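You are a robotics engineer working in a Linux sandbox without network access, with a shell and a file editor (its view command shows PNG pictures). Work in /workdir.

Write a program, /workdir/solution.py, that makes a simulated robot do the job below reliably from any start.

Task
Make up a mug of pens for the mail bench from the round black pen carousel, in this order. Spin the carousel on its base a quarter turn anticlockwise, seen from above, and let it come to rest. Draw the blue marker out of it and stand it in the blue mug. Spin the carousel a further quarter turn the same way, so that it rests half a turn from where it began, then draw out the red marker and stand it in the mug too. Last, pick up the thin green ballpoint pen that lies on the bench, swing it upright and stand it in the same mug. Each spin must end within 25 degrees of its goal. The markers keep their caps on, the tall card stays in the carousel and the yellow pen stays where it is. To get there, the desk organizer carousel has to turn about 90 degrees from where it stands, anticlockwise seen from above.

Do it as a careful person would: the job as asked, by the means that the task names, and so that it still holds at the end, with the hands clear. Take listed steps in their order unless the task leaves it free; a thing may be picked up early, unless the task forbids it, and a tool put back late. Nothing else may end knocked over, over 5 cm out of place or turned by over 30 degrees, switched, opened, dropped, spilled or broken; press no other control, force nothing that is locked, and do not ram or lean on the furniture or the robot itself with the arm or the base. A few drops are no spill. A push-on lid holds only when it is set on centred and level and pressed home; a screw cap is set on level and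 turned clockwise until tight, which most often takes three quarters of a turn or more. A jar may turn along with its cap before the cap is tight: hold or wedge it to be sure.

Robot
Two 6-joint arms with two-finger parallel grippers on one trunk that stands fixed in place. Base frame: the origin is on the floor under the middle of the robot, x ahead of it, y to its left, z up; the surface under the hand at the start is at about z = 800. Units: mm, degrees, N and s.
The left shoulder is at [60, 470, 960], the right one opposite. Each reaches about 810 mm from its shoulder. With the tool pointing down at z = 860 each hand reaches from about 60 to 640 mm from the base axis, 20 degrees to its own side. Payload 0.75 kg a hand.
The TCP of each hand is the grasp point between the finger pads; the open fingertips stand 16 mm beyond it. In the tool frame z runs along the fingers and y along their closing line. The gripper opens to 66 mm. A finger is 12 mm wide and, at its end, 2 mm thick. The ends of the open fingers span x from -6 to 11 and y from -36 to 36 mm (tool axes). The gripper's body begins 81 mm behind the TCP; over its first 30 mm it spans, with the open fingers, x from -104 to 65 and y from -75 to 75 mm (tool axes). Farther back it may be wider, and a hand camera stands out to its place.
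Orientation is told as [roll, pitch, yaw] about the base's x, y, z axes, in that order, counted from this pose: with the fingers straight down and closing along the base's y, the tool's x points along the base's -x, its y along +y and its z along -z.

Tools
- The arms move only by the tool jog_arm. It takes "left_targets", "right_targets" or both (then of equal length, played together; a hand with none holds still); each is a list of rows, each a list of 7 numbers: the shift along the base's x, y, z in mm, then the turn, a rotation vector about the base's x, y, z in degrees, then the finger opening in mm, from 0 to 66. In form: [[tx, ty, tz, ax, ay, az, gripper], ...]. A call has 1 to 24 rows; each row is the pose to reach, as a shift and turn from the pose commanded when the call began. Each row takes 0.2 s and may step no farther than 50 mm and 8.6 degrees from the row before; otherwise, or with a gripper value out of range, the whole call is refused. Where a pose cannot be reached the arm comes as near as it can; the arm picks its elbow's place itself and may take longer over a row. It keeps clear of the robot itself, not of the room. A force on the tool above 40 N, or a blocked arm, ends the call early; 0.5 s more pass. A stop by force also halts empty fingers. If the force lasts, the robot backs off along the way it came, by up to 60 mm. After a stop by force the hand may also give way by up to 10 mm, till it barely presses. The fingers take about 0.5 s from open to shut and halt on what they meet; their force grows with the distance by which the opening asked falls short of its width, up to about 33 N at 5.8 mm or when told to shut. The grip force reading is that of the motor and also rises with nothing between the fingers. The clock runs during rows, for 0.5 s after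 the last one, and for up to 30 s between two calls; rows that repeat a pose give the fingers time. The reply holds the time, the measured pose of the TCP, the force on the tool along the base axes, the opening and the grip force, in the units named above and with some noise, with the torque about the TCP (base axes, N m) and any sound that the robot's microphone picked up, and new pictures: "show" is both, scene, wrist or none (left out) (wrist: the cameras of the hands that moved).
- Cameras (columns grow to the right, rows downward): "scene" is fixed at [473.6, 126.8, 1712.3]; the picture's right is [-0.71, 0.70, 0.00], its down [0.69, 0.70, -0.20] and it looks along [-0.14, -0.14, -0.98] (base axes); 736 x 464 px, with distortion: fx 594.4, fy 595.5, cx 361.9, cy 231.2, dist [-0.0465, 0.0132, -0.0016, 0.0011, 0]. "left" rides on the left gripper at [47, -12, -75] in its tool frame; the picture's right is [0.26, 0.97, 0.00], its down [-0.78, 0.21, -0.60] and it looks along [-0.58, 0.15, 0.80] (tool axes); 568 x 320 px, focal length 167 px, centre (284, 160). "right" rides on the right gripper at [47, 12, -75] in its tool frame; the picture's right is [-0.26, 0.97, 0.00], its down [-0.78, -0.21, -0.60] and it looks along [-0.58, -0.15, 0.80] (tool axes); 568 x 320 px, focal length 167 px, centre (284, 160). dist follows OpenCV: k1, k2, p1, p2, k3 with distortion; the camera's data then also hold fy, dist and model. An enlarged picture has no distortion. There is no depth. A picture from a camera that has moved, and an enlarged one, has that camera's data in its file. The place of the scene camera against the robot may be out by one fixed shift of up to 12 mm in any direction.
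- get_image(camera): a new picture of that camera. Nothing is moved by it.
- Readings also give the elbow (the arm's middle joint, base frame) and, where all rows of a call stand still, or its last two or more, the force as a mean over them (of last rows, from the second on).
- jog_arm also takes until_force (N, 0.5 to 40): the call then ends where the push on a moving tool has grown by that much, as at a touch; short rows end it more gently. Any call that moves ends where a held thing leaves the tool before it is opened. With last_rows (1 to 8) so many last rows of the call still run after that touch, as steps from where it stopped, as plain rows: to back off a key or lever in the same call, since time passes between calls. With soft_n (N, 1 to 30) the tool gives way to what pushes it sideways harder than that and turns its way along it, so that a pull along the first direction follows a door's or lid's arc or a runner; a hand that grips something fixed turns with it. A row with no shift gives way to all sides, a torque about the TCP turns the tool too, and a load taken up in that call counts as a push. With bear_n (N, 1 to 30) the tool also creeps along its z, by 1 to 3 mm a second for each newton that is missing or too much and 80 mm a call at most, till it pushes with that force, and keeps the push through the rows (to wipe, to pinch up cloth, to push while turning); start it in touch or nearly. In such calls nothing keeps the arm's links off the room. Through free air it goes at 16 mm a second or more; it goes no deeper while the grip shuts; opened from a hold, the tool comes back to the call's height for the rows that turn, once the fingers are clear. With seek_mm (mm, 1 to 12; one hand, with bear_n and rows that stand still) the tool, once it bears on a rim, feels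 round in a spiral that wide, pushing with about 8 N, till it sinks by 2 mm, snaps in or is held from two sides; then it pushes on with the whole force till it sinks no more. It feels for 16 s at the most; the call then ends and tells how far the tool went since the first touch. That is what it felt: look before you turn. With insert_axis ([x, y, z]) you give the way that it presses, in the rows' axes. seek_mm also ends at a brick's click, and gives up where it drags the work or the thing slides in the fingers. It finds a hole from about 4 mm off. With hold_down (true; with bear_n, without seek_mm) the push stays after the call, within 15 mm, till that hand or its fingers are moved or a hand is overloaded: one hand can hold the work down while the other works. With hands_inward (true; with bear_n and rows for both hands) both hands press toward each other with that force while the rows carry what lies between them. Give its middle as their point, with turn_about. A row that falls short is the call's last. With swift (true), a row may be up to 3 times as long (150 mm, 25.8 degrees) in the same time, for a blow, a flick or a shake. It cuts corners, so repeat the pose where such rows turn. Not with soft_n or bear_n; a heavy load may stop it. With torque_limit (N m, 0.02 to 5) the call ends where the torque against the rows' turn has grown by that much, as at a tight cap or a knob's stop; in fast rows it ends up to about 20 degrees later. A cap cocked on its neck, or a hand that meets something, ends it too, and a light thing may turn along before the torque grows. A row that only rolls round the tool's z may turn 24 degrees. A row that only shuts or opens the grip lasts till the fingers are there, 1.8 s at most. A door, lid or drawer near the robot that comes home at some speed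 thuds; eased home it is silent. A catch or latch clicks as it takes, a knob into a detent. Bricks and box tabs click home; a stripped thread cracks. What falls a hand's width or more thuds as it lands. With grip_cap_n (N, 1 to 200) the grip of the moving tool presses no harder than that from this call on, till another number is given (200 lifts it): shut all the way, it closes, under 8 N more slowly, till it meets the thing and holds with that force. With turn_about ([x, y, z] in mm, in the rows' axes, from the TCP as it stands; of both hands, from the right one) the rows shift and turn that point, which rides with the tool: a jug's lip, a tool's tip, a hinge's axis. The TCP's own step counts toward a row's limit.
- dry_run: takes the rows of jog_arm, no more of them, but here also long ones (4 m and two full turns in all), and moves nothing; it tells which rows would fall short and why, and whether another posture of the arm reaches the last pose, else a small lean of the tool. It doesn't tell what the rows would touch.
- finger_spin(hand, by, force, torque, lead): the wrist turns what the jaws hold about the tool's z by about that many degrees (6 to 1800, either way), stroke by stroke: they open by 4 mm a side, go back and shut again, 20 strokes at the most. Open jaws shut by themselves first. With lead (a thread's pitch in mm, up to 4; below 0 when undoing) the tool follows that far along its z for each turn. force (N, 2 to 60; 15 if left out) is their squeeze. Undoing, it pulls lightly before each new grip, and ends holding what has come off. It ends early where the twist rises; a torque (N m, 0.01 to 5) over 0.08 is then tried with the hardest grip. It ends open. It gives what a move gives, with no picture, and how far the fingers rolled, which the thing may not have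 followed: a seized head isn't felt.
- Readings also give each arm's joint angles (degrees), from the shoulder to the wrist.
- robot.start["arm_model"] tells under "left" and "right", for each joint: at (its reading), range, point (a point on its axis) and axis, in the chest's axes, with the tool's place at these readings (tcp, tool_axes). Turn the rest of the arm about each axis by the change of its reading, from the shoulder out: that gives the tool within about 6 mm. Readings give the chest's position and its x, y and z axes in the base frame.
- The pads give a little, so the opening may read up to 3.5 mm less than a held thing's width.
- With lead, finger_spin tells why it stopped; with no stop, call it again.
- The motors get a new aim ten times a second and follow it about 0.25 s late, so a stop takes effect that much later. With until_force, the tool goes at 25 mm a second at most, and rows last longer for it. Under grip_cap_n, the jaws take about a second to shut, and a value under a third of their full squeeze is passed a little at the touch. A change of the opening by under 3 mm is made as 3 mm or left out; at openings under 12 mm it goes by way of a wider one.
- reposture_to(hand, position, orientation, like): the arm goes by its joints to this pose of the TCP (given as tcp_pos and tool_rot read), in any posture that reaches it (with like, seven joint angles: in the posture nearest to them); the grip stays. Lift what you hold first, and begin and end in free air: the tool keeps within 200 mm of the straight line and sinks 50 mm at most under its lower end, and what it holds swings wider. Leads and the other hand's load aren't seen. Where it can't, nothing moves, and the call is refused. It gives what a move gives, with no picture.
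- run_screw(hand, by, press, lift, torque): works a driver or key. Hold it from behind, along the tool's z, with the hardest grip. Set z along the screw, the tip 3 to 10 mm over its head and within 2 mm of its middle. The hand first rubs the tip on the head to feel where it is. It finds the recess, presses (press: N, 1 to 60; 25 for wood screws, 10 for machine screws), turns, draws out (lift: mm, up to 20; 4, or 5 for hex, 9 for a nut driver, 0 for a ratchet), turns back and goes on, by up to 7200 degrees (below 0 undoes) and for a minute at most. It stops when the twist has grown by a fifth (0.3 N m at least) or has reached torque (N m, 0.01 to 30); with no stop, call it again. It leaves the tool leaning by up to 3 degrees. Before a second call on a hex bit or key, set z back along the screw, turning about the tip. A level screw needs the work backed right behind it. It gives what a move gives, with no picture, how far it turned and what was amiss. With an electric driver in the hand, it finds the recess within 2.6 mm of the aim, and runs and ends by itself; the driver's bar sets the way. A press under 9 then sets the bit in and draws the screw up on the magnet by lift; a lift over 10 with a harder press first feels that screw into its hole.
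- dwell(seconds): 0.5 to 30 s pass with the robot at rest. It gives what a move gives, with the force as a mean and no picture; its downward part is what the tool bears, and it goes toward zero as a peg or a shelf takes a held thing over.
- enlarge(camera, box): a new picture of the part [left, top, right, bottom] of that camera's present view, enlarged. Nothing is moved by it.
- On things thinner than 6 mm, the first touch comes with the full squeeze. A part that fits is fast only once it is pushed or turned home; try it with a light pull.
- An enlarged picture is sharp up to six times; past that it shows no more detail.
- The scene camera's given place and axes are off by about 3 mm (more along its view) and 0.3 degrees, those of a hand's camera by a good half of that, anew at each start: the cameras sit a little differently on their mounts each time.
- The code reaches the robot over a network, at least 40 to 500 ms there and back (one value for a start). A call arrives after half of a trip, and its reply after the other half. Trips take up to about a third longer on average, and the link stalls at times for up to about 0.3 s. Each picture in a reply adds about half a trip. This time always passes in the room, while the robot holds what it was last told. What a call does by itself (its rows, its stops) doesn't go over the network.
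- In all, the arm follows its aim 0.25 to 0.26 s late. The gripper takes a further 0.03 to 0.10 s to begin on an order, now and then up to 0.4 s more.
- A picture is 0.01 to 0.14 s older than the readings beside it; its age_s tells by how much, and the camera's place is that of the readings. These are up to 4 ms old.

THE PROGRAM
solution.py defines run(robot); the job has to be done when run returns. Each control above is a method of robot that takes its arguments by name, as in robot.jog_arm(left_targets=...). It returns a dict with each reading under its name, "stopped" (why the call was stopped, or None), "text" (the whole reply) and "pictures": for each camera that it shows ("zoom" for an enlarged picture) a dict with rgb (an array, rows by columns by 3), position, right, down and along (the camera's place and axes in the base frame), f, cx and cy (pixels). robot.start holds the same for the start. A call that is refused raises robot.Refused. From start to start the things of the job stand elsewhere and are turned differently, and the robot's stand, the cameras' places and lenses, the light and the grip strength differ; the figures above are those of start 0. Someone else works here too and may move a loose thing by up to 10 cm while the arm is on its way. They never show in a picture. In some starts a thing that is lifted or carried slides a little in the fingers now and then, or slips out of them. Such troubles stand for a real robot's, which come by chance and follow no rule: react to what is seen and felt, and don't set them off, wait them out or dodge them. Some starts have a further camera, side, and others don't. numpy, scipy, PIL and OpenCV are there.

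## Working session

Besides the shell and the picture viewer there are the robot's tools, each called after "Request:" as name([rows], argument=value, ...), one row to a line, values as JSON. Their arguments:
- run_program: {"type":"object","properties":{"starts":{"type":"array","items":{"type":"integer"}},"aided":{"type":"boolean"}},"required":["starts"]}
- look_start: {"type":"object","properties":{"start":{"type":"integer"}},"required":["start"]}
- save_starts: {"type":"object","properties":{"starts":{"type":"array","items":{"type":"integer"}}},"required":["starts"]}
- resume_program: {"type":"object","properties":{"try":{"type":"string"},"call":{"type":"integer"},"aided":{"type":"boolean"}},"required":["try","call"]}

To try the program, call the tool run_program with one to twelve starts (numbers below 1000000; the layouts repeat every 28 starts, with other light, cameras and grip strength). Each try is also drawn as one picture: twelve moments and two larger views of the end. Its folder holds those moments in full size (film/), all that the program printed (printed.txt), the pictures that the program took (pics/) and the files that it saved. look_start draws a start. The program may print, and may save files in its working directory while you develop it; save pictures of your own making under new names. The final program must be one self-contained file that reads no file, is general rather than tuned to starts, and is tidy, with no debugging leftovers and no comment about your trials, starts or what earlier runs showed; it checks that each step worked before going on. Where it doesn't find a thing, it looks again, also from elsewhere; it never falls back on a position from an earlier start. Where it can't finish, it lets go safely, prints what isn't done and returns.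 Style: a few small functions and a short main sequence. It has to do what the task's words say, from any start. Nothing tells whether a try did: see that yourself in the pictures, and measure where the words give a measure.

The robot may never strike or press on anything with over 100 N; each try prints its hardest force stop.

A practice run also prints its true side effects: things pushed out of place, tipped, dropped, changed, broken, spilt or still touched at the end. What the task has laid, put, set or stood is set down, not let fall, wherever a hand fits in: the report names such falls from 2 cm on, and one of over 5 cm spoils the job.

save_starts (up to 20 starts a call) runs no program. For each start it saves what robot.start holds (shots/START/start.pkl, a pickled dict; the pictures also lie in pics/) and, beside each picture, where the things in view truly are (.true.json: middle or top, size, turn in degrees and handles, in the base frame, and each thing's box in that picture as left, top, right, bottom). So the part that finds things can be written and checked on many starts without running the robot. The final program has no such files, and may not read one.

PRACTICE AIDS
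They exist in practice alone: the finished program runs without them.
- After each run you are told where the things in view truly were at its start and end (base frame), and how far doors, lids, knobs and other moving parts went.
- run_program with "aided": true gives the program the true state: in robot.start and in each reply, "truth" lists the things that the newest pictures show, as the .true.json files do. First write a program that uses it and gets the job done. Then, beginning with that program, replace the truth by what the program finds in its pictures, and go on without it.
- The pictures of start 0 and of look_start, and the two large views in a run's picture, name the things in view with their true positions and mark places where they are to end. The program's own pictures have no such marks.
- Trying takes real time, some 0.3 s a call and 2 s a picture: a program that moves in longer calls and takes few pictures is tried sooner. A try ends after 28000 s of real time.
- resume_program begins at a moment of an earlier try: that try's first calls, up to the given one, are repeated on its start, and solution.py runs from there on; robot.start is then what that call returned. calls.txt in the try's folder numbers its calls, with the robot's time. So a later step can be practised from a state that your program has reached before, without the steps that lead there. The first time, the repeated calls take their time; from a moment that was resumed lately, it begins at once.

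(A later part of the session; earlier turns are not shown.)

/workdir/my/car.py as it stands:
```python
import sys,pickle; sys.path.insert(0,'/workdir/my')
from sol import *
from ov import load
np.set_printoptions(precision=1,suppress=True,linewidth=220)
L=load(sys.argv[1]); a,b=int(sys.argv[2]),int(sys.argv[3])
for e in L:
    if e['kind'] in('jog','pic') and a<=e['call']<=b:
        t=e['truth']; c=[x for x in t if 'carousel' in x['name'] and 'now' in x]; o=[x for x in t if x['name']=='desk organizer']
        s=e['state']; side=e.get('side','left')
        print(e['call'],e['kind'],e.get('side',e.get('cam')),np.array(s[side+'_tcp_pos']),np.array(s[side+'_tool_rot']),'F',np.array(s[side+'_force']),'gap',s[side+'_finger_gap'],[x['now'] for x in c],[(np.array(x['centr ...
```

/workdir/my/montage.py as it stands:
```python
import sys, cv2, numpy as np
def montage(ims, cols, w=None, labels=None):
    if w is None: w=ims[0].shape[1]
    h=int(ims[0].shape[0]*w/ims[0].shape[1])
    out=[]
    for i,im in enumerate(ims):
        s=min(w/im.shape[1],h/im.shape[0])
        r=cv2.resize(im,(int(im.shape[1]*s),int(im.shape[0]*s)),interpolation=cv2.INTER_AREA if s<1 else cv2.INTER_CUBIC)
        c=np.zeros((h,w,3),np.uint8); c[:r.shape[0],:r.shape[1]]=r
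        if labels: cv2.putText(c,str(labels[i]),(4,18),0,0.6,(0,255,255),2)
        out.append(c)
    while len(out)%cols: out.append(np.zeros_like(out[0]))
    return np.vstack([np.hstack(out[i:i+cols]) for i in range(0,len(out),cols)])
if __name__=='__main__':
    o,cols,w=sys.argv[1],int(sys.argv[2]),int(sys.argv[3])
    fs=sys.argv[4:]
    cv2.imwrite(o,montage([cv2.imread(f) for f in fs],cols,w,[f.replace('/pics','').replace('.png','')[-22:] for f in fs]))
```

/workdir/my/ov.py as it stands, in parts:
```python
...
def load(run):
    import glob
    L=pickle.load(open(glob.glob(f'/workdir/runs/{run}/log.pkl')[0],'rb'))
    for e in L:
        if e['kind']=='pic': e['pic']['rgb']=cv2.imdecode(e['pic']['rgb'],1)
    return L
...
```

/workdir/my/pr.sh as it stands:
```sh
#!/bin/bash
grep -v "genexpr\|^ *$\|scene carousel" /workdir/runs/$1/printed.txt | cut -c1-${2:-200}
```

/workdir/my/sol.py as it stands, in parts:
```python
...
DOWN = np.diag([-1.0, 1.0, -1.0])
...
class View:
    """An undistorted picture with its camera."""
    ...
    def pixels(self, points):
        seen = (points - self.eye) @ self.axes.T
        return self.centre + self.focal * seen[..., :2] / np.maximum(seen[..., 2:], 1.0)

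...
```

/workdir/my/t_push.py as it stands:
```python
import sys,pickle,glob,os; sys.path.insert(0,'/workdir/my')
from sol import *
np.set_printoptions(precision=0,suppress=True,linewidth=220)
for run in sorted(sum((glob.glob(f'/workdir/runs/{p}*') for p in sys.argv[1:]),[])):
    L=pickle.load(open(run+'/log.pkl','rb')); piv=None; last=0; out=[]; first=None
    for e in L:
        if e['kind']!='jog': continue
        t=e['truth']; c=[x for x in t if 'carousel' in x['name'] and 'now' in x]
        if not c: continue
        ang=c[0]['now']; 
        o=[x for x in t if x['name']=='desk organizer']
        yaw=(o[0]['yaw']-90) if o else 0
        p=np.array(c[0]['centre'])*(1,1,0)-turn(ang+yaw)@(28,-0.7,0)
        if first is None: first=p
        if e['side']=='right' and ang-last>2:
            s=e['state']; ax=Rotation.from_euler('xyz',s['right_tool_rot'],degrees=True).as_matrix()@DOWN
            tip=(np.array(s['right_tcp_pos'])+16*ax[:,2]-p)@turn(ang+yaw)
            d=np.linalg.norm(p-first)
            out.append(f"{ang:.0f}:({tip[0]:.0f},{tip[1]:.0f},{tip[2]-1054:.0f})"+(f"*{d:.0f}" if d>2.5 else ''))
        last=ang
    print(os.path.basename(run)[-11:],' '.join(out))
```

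```bash
cd /workdir; python3 my/car.py 019_start47 6 24 | cut -c1-200; my/pr.sh 019_start47 150; python3 my/t_push.py 019; python3 - <<'EOF'
import sys; sys.path.insert(0,'my')
from ov import *
ims=[];labs=[]
for run in ('019_start47','019_start27','019_start11'):
    L=load(run)
    pics=[e for e in L if e['kind']=='pic' and e['state'] and e['state']['right_tcp_pos'][1]>-200 and e['state']['right_finger_gap']<5][:3]
    for e in pics:
        im=e['pic']['rgb'][...,::-1].copy(); v=View(e['pic']); s=e['state']
        ax=Rotation.from_euler('xyz',s['right_tool_rot'],degrees=True).as_matrix()@DOWN
        for k in (16,0,-40,-81):
            p=v.pixels(np.array(s['right_tcp_pos'])+k*ax[:,2]); cv2.circle(im,tuple(int(x) for x in p),4,(0,255,255),-1)
        ims.append(im); labs.append(f"{run} {e['call']}")
cv2.imwrite('/tmp/ov.png',montage(ims,3,600,labs))
EOF
```

```text
6 pic scene [ 261.8  478.9 1133. ] [ -0.1 -19.3  -0.1] F [ 7.7 -1.9  9.2] gap 66.1 [0.0] []
7 jog right [ 262.9 -398.9 1106. ] [  0.4 -20.   10.1] F [7.5 0.9 7.8] gap 0.0 [0.0] []
8 jog right [ 412.2   32.9 1014.2] [ -0.5 -60.5  10.8] F [ -6.7 -19.3  -2.5] gap 0.0 [0.0] [(array([580., -30., 810.]), 90.0)]
9 jog right [ 414.5   36.6 1022. ] [ -0.3 -61.3  10.8] F [ -7.  -20.2  -2.6] gap 0.0 [0.0] [(array([580., -30., 810.]), 90.0)]
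10 pic scene [ 261.8  479.  1132.9] [ -0.1 -19.3  -0.1] F [ 8.4 -1.   8.3] gap 66.1 [0.0] [(array([580., -30., 810.]), 90.0)]
11 jog right [ 497.5   58.6 1020.1] [ -0.1 -61.1  11.3] F [-16.1 -24.8  -4. ] gap 0.0 [-6.1] [(array([589., -33., 810.]), 90.0)]
12 jog right [ 505.4   51.9 1019.4] [  0.1 -60.9  10.2] F [-11.8 -16.5  -2.7] gap 0.0 [-6.2] [(array([597., -39., 810.]), 90.0)]
13 jog right [ 504.    30.9 1002.5] [ -2.2 -59.6  12.3] F [11.4 27.7  1.3] gap 0.0 [3.5] [(array([603., -42., 810.]), 91.0)]
14 pic scene [ 261.8  479.  1132.9] [ -0.1 -19.3  -0.1] F [ 8.5 -1.2  8.9] gap 66.1 [3.5] [(array([603., -42., 810.]), 91.0)]
15 jog right [ 520.7  -13.2 1020.6] [ -0.8 -48.8  13.6] F [ 1.3  4.3 -6.8] gap 0.0 [22.1] [(array([615., -51., 810.]), 93.0)]
16 jog right [ 512.   -30.4 1032.9] [  1.  -45.2  17.4] F [15.9 21.9  3.9] gap 0.0 [25.6] [(array([615., -51., 810.]), 93.0)]
17 jog right [ 512.9  -55.3 1027.5] [  0.8 -44.8  21.8] F [14.7 18.2  3.5] gap 0.0 [39.9] [(array([615., -51., 810.]), 93.0)]
18 jog right [ 519.4  -75.  1025.4] [  0.4 -45.2  26.2] F [15.4 17.9  2.9] gap 0.0 [51.7] [(array([615., -51., 810.]), 93.0)]
19 jog right [ 528.4  -93.1 1025.1] [  0.  -44.6  30.5] F [15.4 15.8  2.7] gap 0.0 [62.2] [(array([615., -51., 810.]), 93.0)]
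20 pic scene [ 261.8  479.  1132.9] [ -0.1 -19.3  -0.1] F [ 8.2 -1.7  8.4] gap 66.1 [62.2] [(array([615., -51., 810.]), 93.0)]
21 jog right [ 550.6 -118.1 1026.8] [  1.  -45.1  33.9] F [-0.2  0.8 -3.8] gap 0.0 [81.0] [(array([615., -51., 810.]), 93.0)]
22 jog right [ 564.8 -128.1 1040.4] [  0.1 -46.4  38.4] F [-17.   -8.4  -5.5] gap 0.0 [91.8] [(array([615., -51., 810.]), 93.0)]
23 pic scene [ 261.8  479.  1132.9] [ -0.1 -19.3  -0.1] F [ 7.2 -1.   8.4] gap 66.1 [92.0] [(array([615., -51., 810.]), 93.0)]
24 jog right [ 499.8 -181.6 1050.7] [  0.3 -45.3  38.3] F [14. 10.  3.] gap 0.0 [92.0] [(array([615., -51., 810.]), 93.0)]
  [6] angle 1 true [0.0]
  [6] t=7.5 >push_round
  [10] angle 1 true [0.0]
  [14] angle 4 true [3.5]
  [20] angle 64 true [62.2]
  [23] angle 95 true [92.0]
  [28] angle 95 true [92.0]
Done: the carousel is half a turn round, and both markers and the green pen stand in the mug.
019_start11 7:(-79,37,-34) 25:(-73,34,-36) 40:(-72,31,-38)*3 52:(-68,30,-40) 63:(-67,31,-41)*3 73:(-66,32,-41)*3 84:(-66,34,-40) 97:(-60,38,-22)*4
19_start202 13:(-78,42,-32) 33:(-73,37,-39) 44:(-73,36,-39) 58:(-71,35,-39) 70:(-70,35,-40) 79:(-70,36,-41) 90:(-69,38,-40)
019_start27 16:(-39,85,-63) 32:(-38,78,-40) 46:(-39,72,-34) 59:(-41,68,-38) 70:(-45,63,-38) 79:(-45,61,-39) 86:(-49,58,-40)
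019_start43 12:(-77,52,-37) 26:(-76,47,-37) 37:(-77,45,-38) 52:(-77,42,-39) 63:(-76,42,-41) 74:(-75,40,-39) 86:(-77,42,-37)
019_start47 4:(-79,82,-60)*26 22:(-58,71,-44)*41 26:(-70,65,-32)*41 40:(-67,62,-38)*40 52:(-65,59,-40)*41 62:(-66,55,-40)*41 81:(-66,49,-38)*41 92:(-66,47,-25)*41
19_start707 8:(-84,36,-35) 28:(-73,32,-37) 41:(-73,30,-37)*3 52:(-73,29,-40) 67:(-70,30,-40) 80:(-70,32,-40) 91:(-70,35,-40)
```

View /tmp/ov.png

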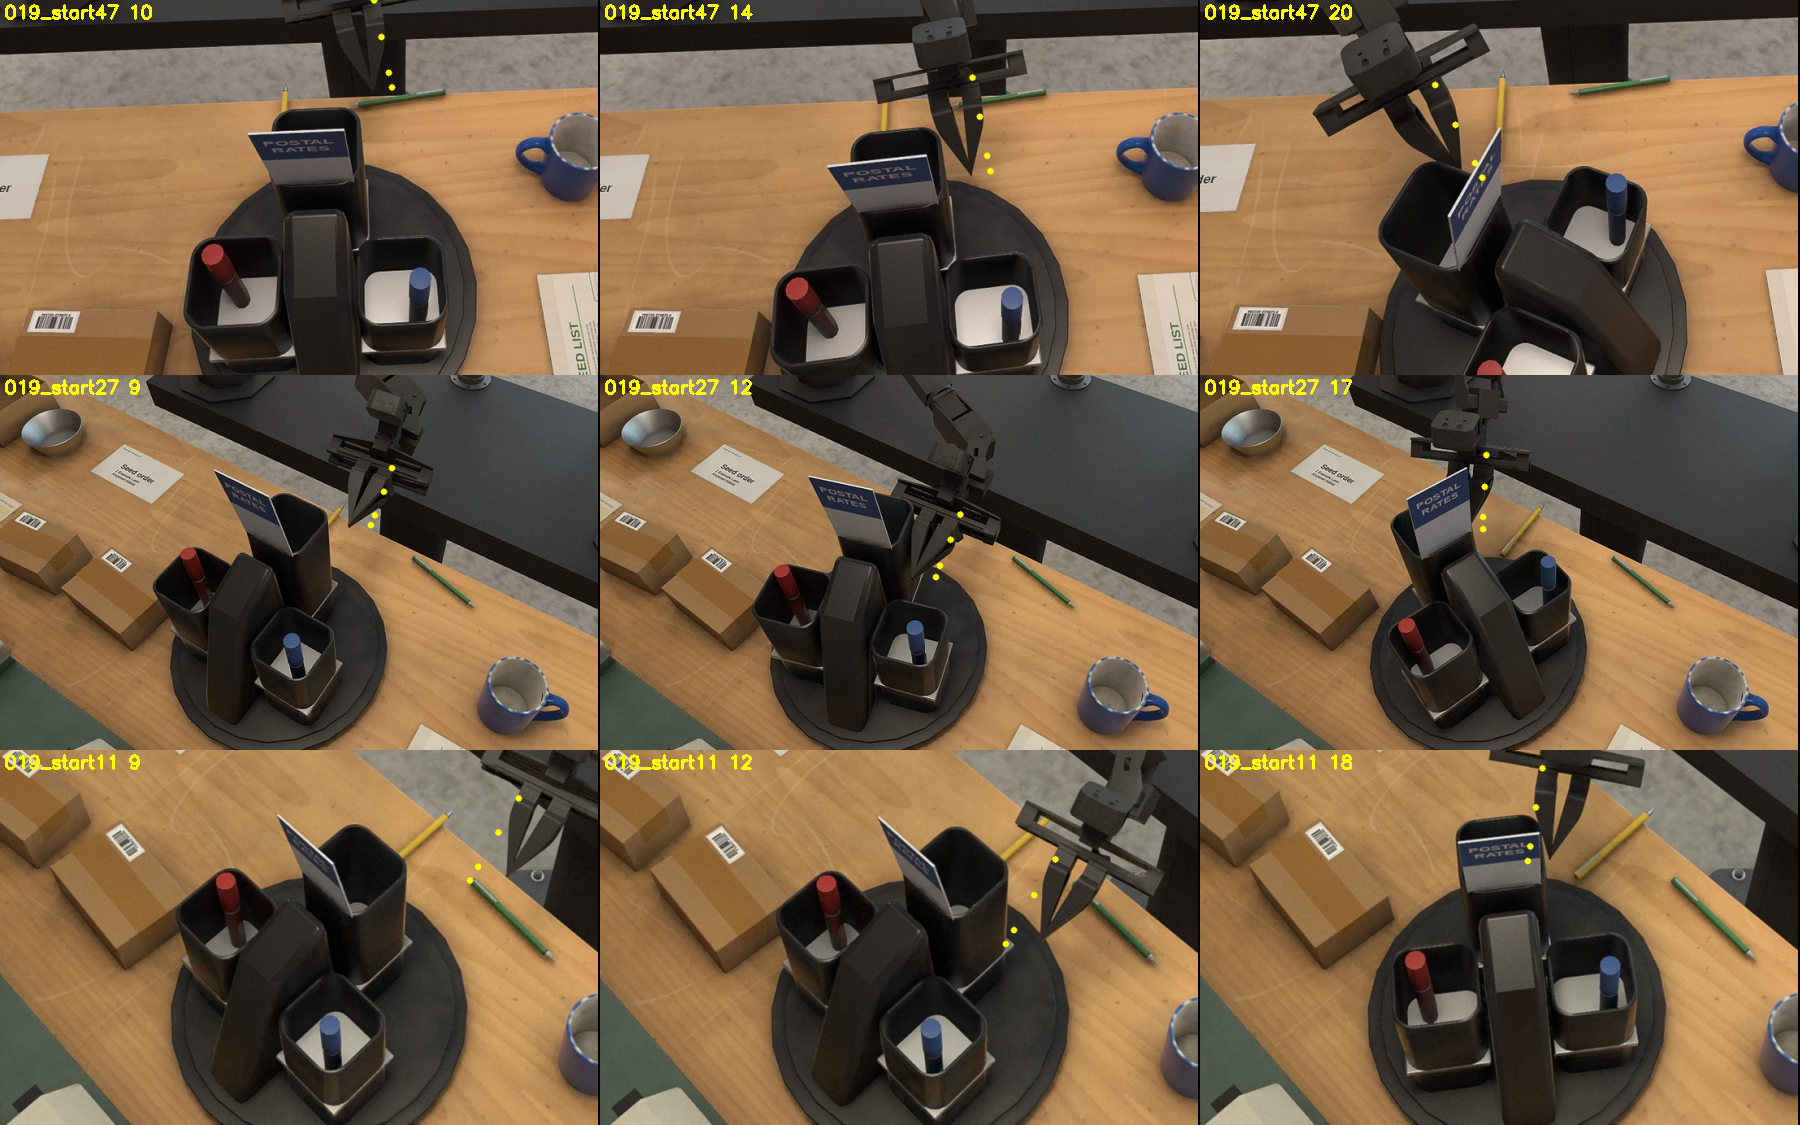

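```bash
cd /workdir; cat > my/tipset.py <<'EOF'
import sys,glob,os; sys.path.insert(0,'/workdir/my')
from ov import *
S=[]
for run in sorted(sum((glob.glob(f'/workdir/runs/{p}*') for p in ('016','017','018','019')),[])):
    L=load(os.path.basename(run)); pics={e['call']:e for e in L if e['kind']=='pic'}; last=None; armed=False
    for e in L:
        if e['kind']=='pic' and e['cam']=='scene':
            s=e['state']
            if s is None: continue
            if s['right_finger_gap']>60: last=e; armed=True
            elif armed and last['pic']['rgb'].shape==e['pic']['rgb'].shape and abs(last['pic']['cx']-e['pic']['cx'])<0.01 and abs(last['pic']['cy']-e['pic']['cy'])<0.01:
                S.append((os.path.basename(run),e['call'],last['pic'],e['pic'],s)); armed=False
            else: armed=False
pickle.dump(S,open('/workdir/my/tipset.pkl','wb')); print(len(S))
EOF
python3 my/tipset.py; python3 - <<'EOF'
import sys; sys.path.insert(0,'my')
from ov import *
S=pickle.load(open('my/tipset.pkl','rb')); ims=[];labs=[]
for run,call,a,b,s in [x for x in S if x[1]<15][:36]:
    v=View(b); ax=Rotation.from_euler('xyz',s['right_tool_rot'],degrees=True).as_matrix()@DOWN; tip=np.array(s['right_tcp_pos'])+16*ax[:,2]
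    p=v.pixels(tip-25*ax[:,2]); r=int(70*v.focal/np.linalg.norm(tip-v.eye))
    la,lb=[np.log(cv2.GaussianBlur(x['rgb'].astype(np.float32),(0,0),1.0)+6) for x in (a,b)]
    d=np.abs(la-lb).max(2); d=cv2.cvtColor((np.clip(d/0.4,0,1)*255).astype(np.uint8),cv2.COLOR_GRAY2BGR)
    im=b['rgb'][...,::-1].copy(); cv2.circle(im,tuple(int(x) for x in v.pixels(tip)),3,(0,255,255),-1)
    crop=lambda I: cv2.resize(cv2.copyMakeBorder(I,300,300,300,300,0)[int(p[1])+300-r:int(p[1])+300+r,int(p[0])+300-r:int(p[0])+300+r],(150,150))
    ims.append(np.hstack([crop(im),crop(d)])); labs.append(run[9:])
cv2.imwrite('/tmp/ov.png',montage(ims,6,300,labs))
EOF
```

```text
67
```

View /tmp/ov.png

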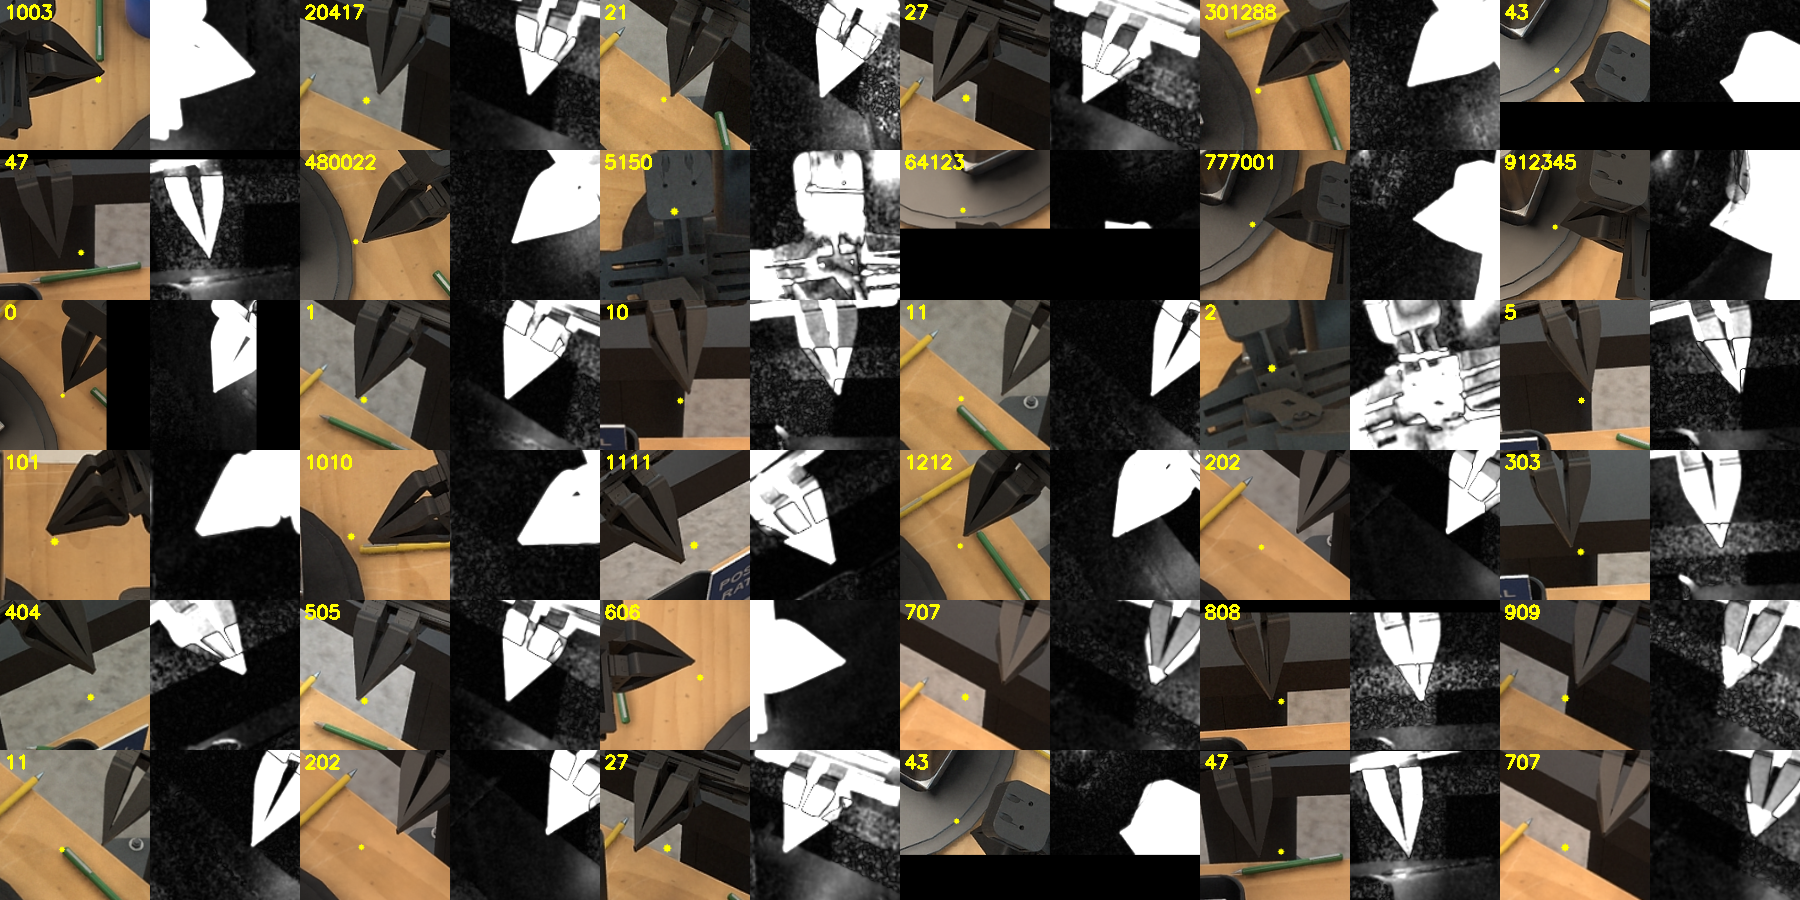

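```bash
cd /workdir && cat my/core_a.py
```

```text
"""Make up a mug of pens from the pen carousel.

The right hand spins the carousel and lends its camera, the left hand carries the pens.
Things are found by fitting their outlines to the colours in the pictures.
Lengths are in mm and angles in degrees, in the robot's base frame.
"""
from collections import namedtuple

import cv2
import numpy as np
from scipy.spatial.transform import Rotation

RNG = np.random.default_rng(0)
UP = np.array([0.0, 0.0, 1.0])
BENCH = 800.0

# A shape is a stack of coloured bands, measured from its top. A band with a lid has a top face of its colour;
# one that is cut from a longer band lacks an edge at its start (0) or its end (1).
Band = namedtuple("Band", "colour start end radius lid cuts", defaults=[()])
Shape = namedtuple("Shape", "name length radius bands taper", defaults=[0])
BLUE = Shape("blue marker", 200, 8.5, (Band("blue", 0, 50, 9.5, True), Band("blue", 53, 130, 8.5, False)))
RED = Shape("red marker", 200, 8.5, (Band("red", 0, 50, 9.5, True), Band("red", 53, 130, 8.5, False)))
GREEN = Shape("green pen", 140, 5, (Band("green", 7.5, 132.5, 4.4, True),))  # either end may be the top
MUG = Shape("mug", 95, 39, (Band("not wood", 0, 90, 39, True),), 0.03)  # as seen from above
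MUG_WALL = Shape("mug", 95, 39, (Band("blue", 1, 91, 38.5, False),), 0.04)  # as seen from the side
BASE = Shape("carousel", 20, 165, (Band("not wood", 0, 3, 164, True),))
MUG_FLOOR, MUG_RIM, MUG_FLOOR_RADIUS, MUG_BORE = BENCH + 7, BENCH + MUG.length, 32.0, 35.0

# The carousel in its own frame, whose x axis runs from the card's cup to the fin between the markers' cups.
Cup = namedtuple("Cup", "x y rim")
PLATE, CUP_HALF = BENCH + 26, 40.0
CARD_CUP = Cup(-60, 0, BENCH + 254)
CUPS = {BLUE: Cup(45, 75, BENCH + 176), RED: Cup(45, -75, BENCH + 196)}
SEATS = {BLUE: (60, 90, PLATE), RED: (30, -90, PLATE)}

DOWN = np.diag([-1.0, 1.0, -1.0])
SHOULDERS = {"left": np.array([60.0, 470.0, 960.0]), "right": np.array([60.0, -470.0, 960.0])}
PARKED = {"left": ((260, 480, 1130), 0, 20), "right": ((260, -400, 1100), 10, 20)}  # place, azimuth, tilt
LOOKOUTS = (((230, -60, 1080), 60, 25), ((230, -200, 1080), 40, 25), ((230, 40, 1080), 45, 25))
OPEN, FINGERTIP = 66, 16  # the widest gap; how far the fingertips stand beyond the TCP
PEN_GRIP = 22  # how far from its end a lying pen is pinched
LIMB, WRIST, REACH = 303, 200, 570  # upper arm and forearm; wrist to TCP; shoulder to wrist at most


class Setback(Exception):
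    """A step went wrong and may be tried again."""


# ---------------------------------------------------------------- geometry

def unit(v):
    return v / np.maximum(np.linalg.norm(v, axis=-1, keepdims=True), 1e-9)


def dot(a, b):
    return np.sum(a * b, axis=-1)


def level(azimuth):
    """Level unit vectors at these azimuths."""
    a = np.radians(azimuth)
    return np.stack([np.cos(a), np.sin(a), np.zeros_like(a)], -1)


def azimuth_of(v):
    return np.degrees(np.arctan2(v[..., 1], v[..., 0]))


def wrap(angle):
    return (angle + 180) % 360 - 180


def turn(angle):
    """Rotation matrices about the vertical."""
    return Rotation.from_rotvec(np.multiply.outer(angle, UP), degrees=True).as_matrix()


class Rod(namedtuple("Rod", "shape foot up")):
    """A round thing, or an array of guesses at one: the middle of its foot and its axis."""

    def point(self, below_top):
        return self.foot + (self.shape.length - below_top) * self.up

    def moved(self, axes, shift):
        return Rod(self.shape, self.foot @ axes.T + shift, self.up @ axes.T)

    def end_for_end(self):
        """The same thing, with its top counted as its foot."""
        length = self.shape.length
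        bands = [band._replace(start=length - band.end, end=length - band.start) for band in self.shape.bands]
        return Rod(self.shape._replace(bands=tuple(bands)), self.point(0), -self.up)


def evolve(score, guesses, rounds=30, keep=40):
    """The best parameters that differential evolution finds from these guesses, and their score."""
    scores = np.concatenate([score(batch) for batch in np.array_split(guesses, 1 + len(guesses) // 1000)])
    for _ in range(rounds):
        best = np.argsort(-scores)[:keep]
        guesses, scores = guesses[best], scores[best]
        a, b, c = RNG.integers(len(best), size=(3, 6 * keep))
        children = guesses[a] + RNG.uniform(0.1, 1.0, (len(a), 1)) * (guesses[b] - guesses[c])
        guesses, scores = np.r_[guesses, children], np.r_[scores, score(children)]
    return guesses[scores.argmax()], scores.max()


# ---------------------------------------------------------------- seeing

def colour_maps(rgb):
    """For each colour of interest, how surely each pixel has it (0 to 1)."""
    def ramp(value, low, high):
        return np.clip((value - low) / (high - low), 0, 1)

    r, g, b = np.log(cv2.GaussianBlur(rgb.astype(np.float32), (0, 0), 0.7) + 6).transpose(2, 0, 1)
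    cool = ramp(b - r, -0.55, -0.3)
    bright = ramp(g - float(np.percentile(g, 85)), -0.8, -0.4)
    blue = ramp(b - r, 0.0, 0.4) * ramp(b - g, 0.03, 0.18)
    red = ramp(r + b - 2 * g, 0.15, 0.55) * ramp(r - g, 0.3, 0.6)
    return {"blue": blue,
            "red": red,
            "green": ramp(g - r, -0.1, 0.2) * ramp(g - b, 0.05, 0.25),
            "not wood": np.maximum(cool, red),
            "black": cool * (1 - bright) * (1 - blue),
            "card": np.maximum(cool * bright, blue)}


class View:
    """An undistorted picture with its camera."""

    def __init__(self, picture):
        self.eye = np.array(picture["position"], float)
        self.axes = np.array([picture["right"], picture["down"], picture["along"]], float)
        self.focal, self.centre = picture["f"], np.array([picture["cx"], picture["cy"]])
        self.size = np.array(picture["rgb"].shape[1::-1])
        self.maps = colour_maps(picture["rgb"])

    def corrected(self, axes, shift):
        """Move the camera by a rigid motion."""
        self.eye, self.axes = axes @ self.eye + shift, self.axes @ axes.T
        return self

    def pixels(self, points):
        seen = (points - self.eye) @ self.axes.T
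        return self.centre + self.focal * seen[..., :2] / np.maximum(seen[..., 2:], 1.0)

    def colour_at(self, colour, pixels):
        grid = np.clip(pixels - 0.5, -9, 9999).astype(np.float32).reshape(len(pixels), -1, 2)
        values = cv2.remap(self.maps[colour], grid, None, cv2.INTER_LINEAR, None, cv2.BORDER_REPLICATE)
        return values.reshape(pixels.shape[:-1])


def outline(rods, band, eye):
    """For each rod, a closed line of points round what the eye sees of a band; and which of them lie on an edge."""
    to_eye = eye - rods.point(band.start)
    height = dot(to_eye, rods.up)[:, None]
    across = to_eye - height * rods.up + 1e-6
    edge = np.arccos(np.minimum(band.radius / np.linalg.norm(across, axis=1, keepdims=True), 1))
    arc, side = np.linspace(-1, 1, 11), np.linspace(0, 1, 12)[1:-1]
    upper = np.where(band.lid & (height > 0), -np.pi - (np.pi - edge) * arc, edge * arc)
    angle = np.hstack([upper, edge + 0 * side, -edge * arc, -edge + 0 * side])[..., None]
    share = np.r_[0 * arc, side, 1 + 0 * arc, 1 - side]
    below = band.start + (band.end - band.start) * share
    front, up = unit(across)[:, None], rods.up[:, None]
    outward = np.cos(angle) * front + np.sin(angle) * np.cross(up, front)
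    middles = rods.foot[:, None] + (rods.shape.length - below)[:, None] * up
    return middles + (band.radius - rods.shape.taper * below)[:, None] * outward, ~np.isin(share, band.cuts)


def likeness(view, rods):
    """How well each rod's outline parts its colours from what lies around them (1 at best)."""
    scale = view.focal / np.median(np.linalg.norm(rods.foot - view.eye, axis=1))
    total = length = 0
    for band in rods.shape.bands:
        points, on_edge = outline(rods, band, view.eye)
        line = view.pixels(points)
        step = np.roll(line, -1, 1) - np.roll(line, 1, 1)
        shown = np.all((line > 2) & (line < view.size - 2), -1)
        weight = np.minimum(np.linalg.norm(step, axis=-1), view.size[1] / 4) * on_edge
        inward = unit(step[..., ::-1] * [-1, 1])
        for offset in np.geomspace(1, max(0.5 * scale * min(band.radius, 25), 2), 3):
            contrast = (view.colour_at(band.colour, line + offset * inward)
                        - view.colour_at(band.colour, line - offset * inward))
            total, length = total + dot(contrast, weight * shown), length + weight.sum(1)
    return total / length


def fit(views, guesses, trust=0.004):
    """The rod that fits the views best, within the spread of the guesses, and its likeness."""
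    start = np.c_[guesses.foot, 100 * guesses.up]
    mean, firmness = start.mean(0), np.linalg.pinv(np.cov(start.T), 1e-8)

    def seen(p):
        return np.mean([likeness(view, Rod(guesses.shape, p[:, :3], unit(p[:, 3:]))) for view in views], 0)

    best, _ = evolve(lambda p: seen(p) - trust * dot((p - mean) @ firmness, p - mean), start)
    return Rod(guesses.shape, best[:3], unit(best[3:])), seen(best[None])[0]


def on_wood(shape):
    """The shape of a pen on the bench, where its pale parts show too."""
    tip = min(min(band.start, shape.length - band.end) for band in shape.bands)
    whole = Band("not wood", tip, shape.length - tip, shape.bands[-1].radius, True)
    return shape._replace(bands=(*shape.bands, whole))


def part_of(shape, start, end):
    """The part of a shape between two distances from its top."""
    bands = [band._replace(start=max(band.start, start), end=min(band.end, end),
                           cuts=tuple(np.flatnonzero([start > band.start, end < band.end]))) for band in shape.bands]
    return shape._replace(bands=tuple(band for band in bands if band.start < band.end))


def slid_to_end(view, rod):
    """A lying rod, slid along its axis so that its first band starts where the view shows that colour to start."""
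    band, along = rod.shape.bands[0], np.arange(-70.0, 90.0)
    across = np.outer(np.linspace(-1, 1, 7), band.radius * np.cross(UP, rod.up))
    coloured = view.colour_at(band.colour, view.pixels(rod.point(along[:, None, None]) + across)).max(1)
    start = along[np.cumsum(coloured - 0.5).argmin()] + 0.5
    return rod._replace(foot=rod.foot + (band.start - start) * rod.up)


def guesses_near(rod, shift, tilt, count=3000):
    """Guesses that shift a rod's top and tilt its axis by about this much."""
    up = unit(rod.up + np.radians(tilt) * RNG.normal(size=(count, 3)))
    return Rod(rod.shape, rod.point(0) + shift * RNG.normal(size=(count, 3)) - rod.shape.length * up, up)


def guesses_about(rod, shift, sight=np.zeros(3), count=3000):
    """Guesses that slide and turn a rod on the bench, and move it along a line of sight."""
    up = turn(RNG.normal(0, 4, count)) @ rod.up
    middle = rod.point(rod.shape.length / 2) + RNG.normal(0, shift, (count, 3)) * (1, 1, 0)
    return Rod(rod.shape, middle + RNG.normal(size=(count, 1)) * sight - rod.shape.length / 2 * up, up)


def guesses_standing(shape, low, high, count=4000):
    """Guesses at an upright thing anywhere on a patch of the bench."""
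    return Rod(shape, RNG.uniform([*low, BENCH], [*high, BENCH], (count, 3)), np.tile(UP, (count, 1)))


def guesses_lying(shape, view, low, high):
    """Guesses at a pen lying anywhere on a patch of the bench, along which the view shows its colour."""
    height = BENCH + shape.radius
    up = level(RNG.uniform(0, 360, (16, 30000)))
    foot = RNG.uniform([*low, height], [*high, height], up.shape) - shape.length / 2 * up
    rods = Rod(shape, foot, up)
    hits = sum(view.colour_at(shape.bands[0].colour, view.pixels(rods.point(s))) for s in (10, 40, 70, 95, 120))
    best = np.argsort(-hits.ravel())[:4000]
    return Rod(on_wood(shape), foot.reshape(-1, 3)[best], up.reshape(-1, 3)[best])


def guesses_leaning(shape, floor, rim, radius, count=6000):
    """Guesses at a pen that stands in a cup, upright or leaning."""
    low, high = radius * np.sqrt(RNG.uniform(size=(2, count, 1))) * level(RNG.uniform(0, 360, (2, count)))
    return Rod(shape, floor + low, unit(high - low + (rim - floor[2]) * UP))


def carousel_angle(view, markers, pivot, angles):
    """The angle, out of these, that best fits the carousel's card, its cups and the caps of the markers in it."""
    axes = turn(angles)

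    def share(colour, points):
        return view.colour_at(colour, view.pixels(np.array(points) @ axes.transpose(0, 2, 1) + pivot)).mean(1)

    def card(ys):
        return [(-22 + 0.16 * z, y, CARD_CUP.rim + z) for z in range(10, 115, 8) for y in ys]

    rims = [(cup.x + 34 * u, cup.y + 34 * v, cup.rim - z) for cup in (CARD_CUP, *CUPS.values())
            for u in (-1, 0, 1) for v in (-1, 0, 1) if u or v for z in (4, 20)]
    score = share("black", rims) + share("card", card((-31, -15, 0, 15, 31))) - 0.5 * share("card", card((-42, 42)))
    for shape in markers:
        x, y, z = SEATS[shape]
        cap = [(x + u, y + v, z + shape.length - w) for u in (-6, 0, 6) for v in (-6, 0, 6) for w in (2, 10, 20)]
        score = score + share(shape.bands[0].colour, cap)
    return angles[score.argmax()]
```

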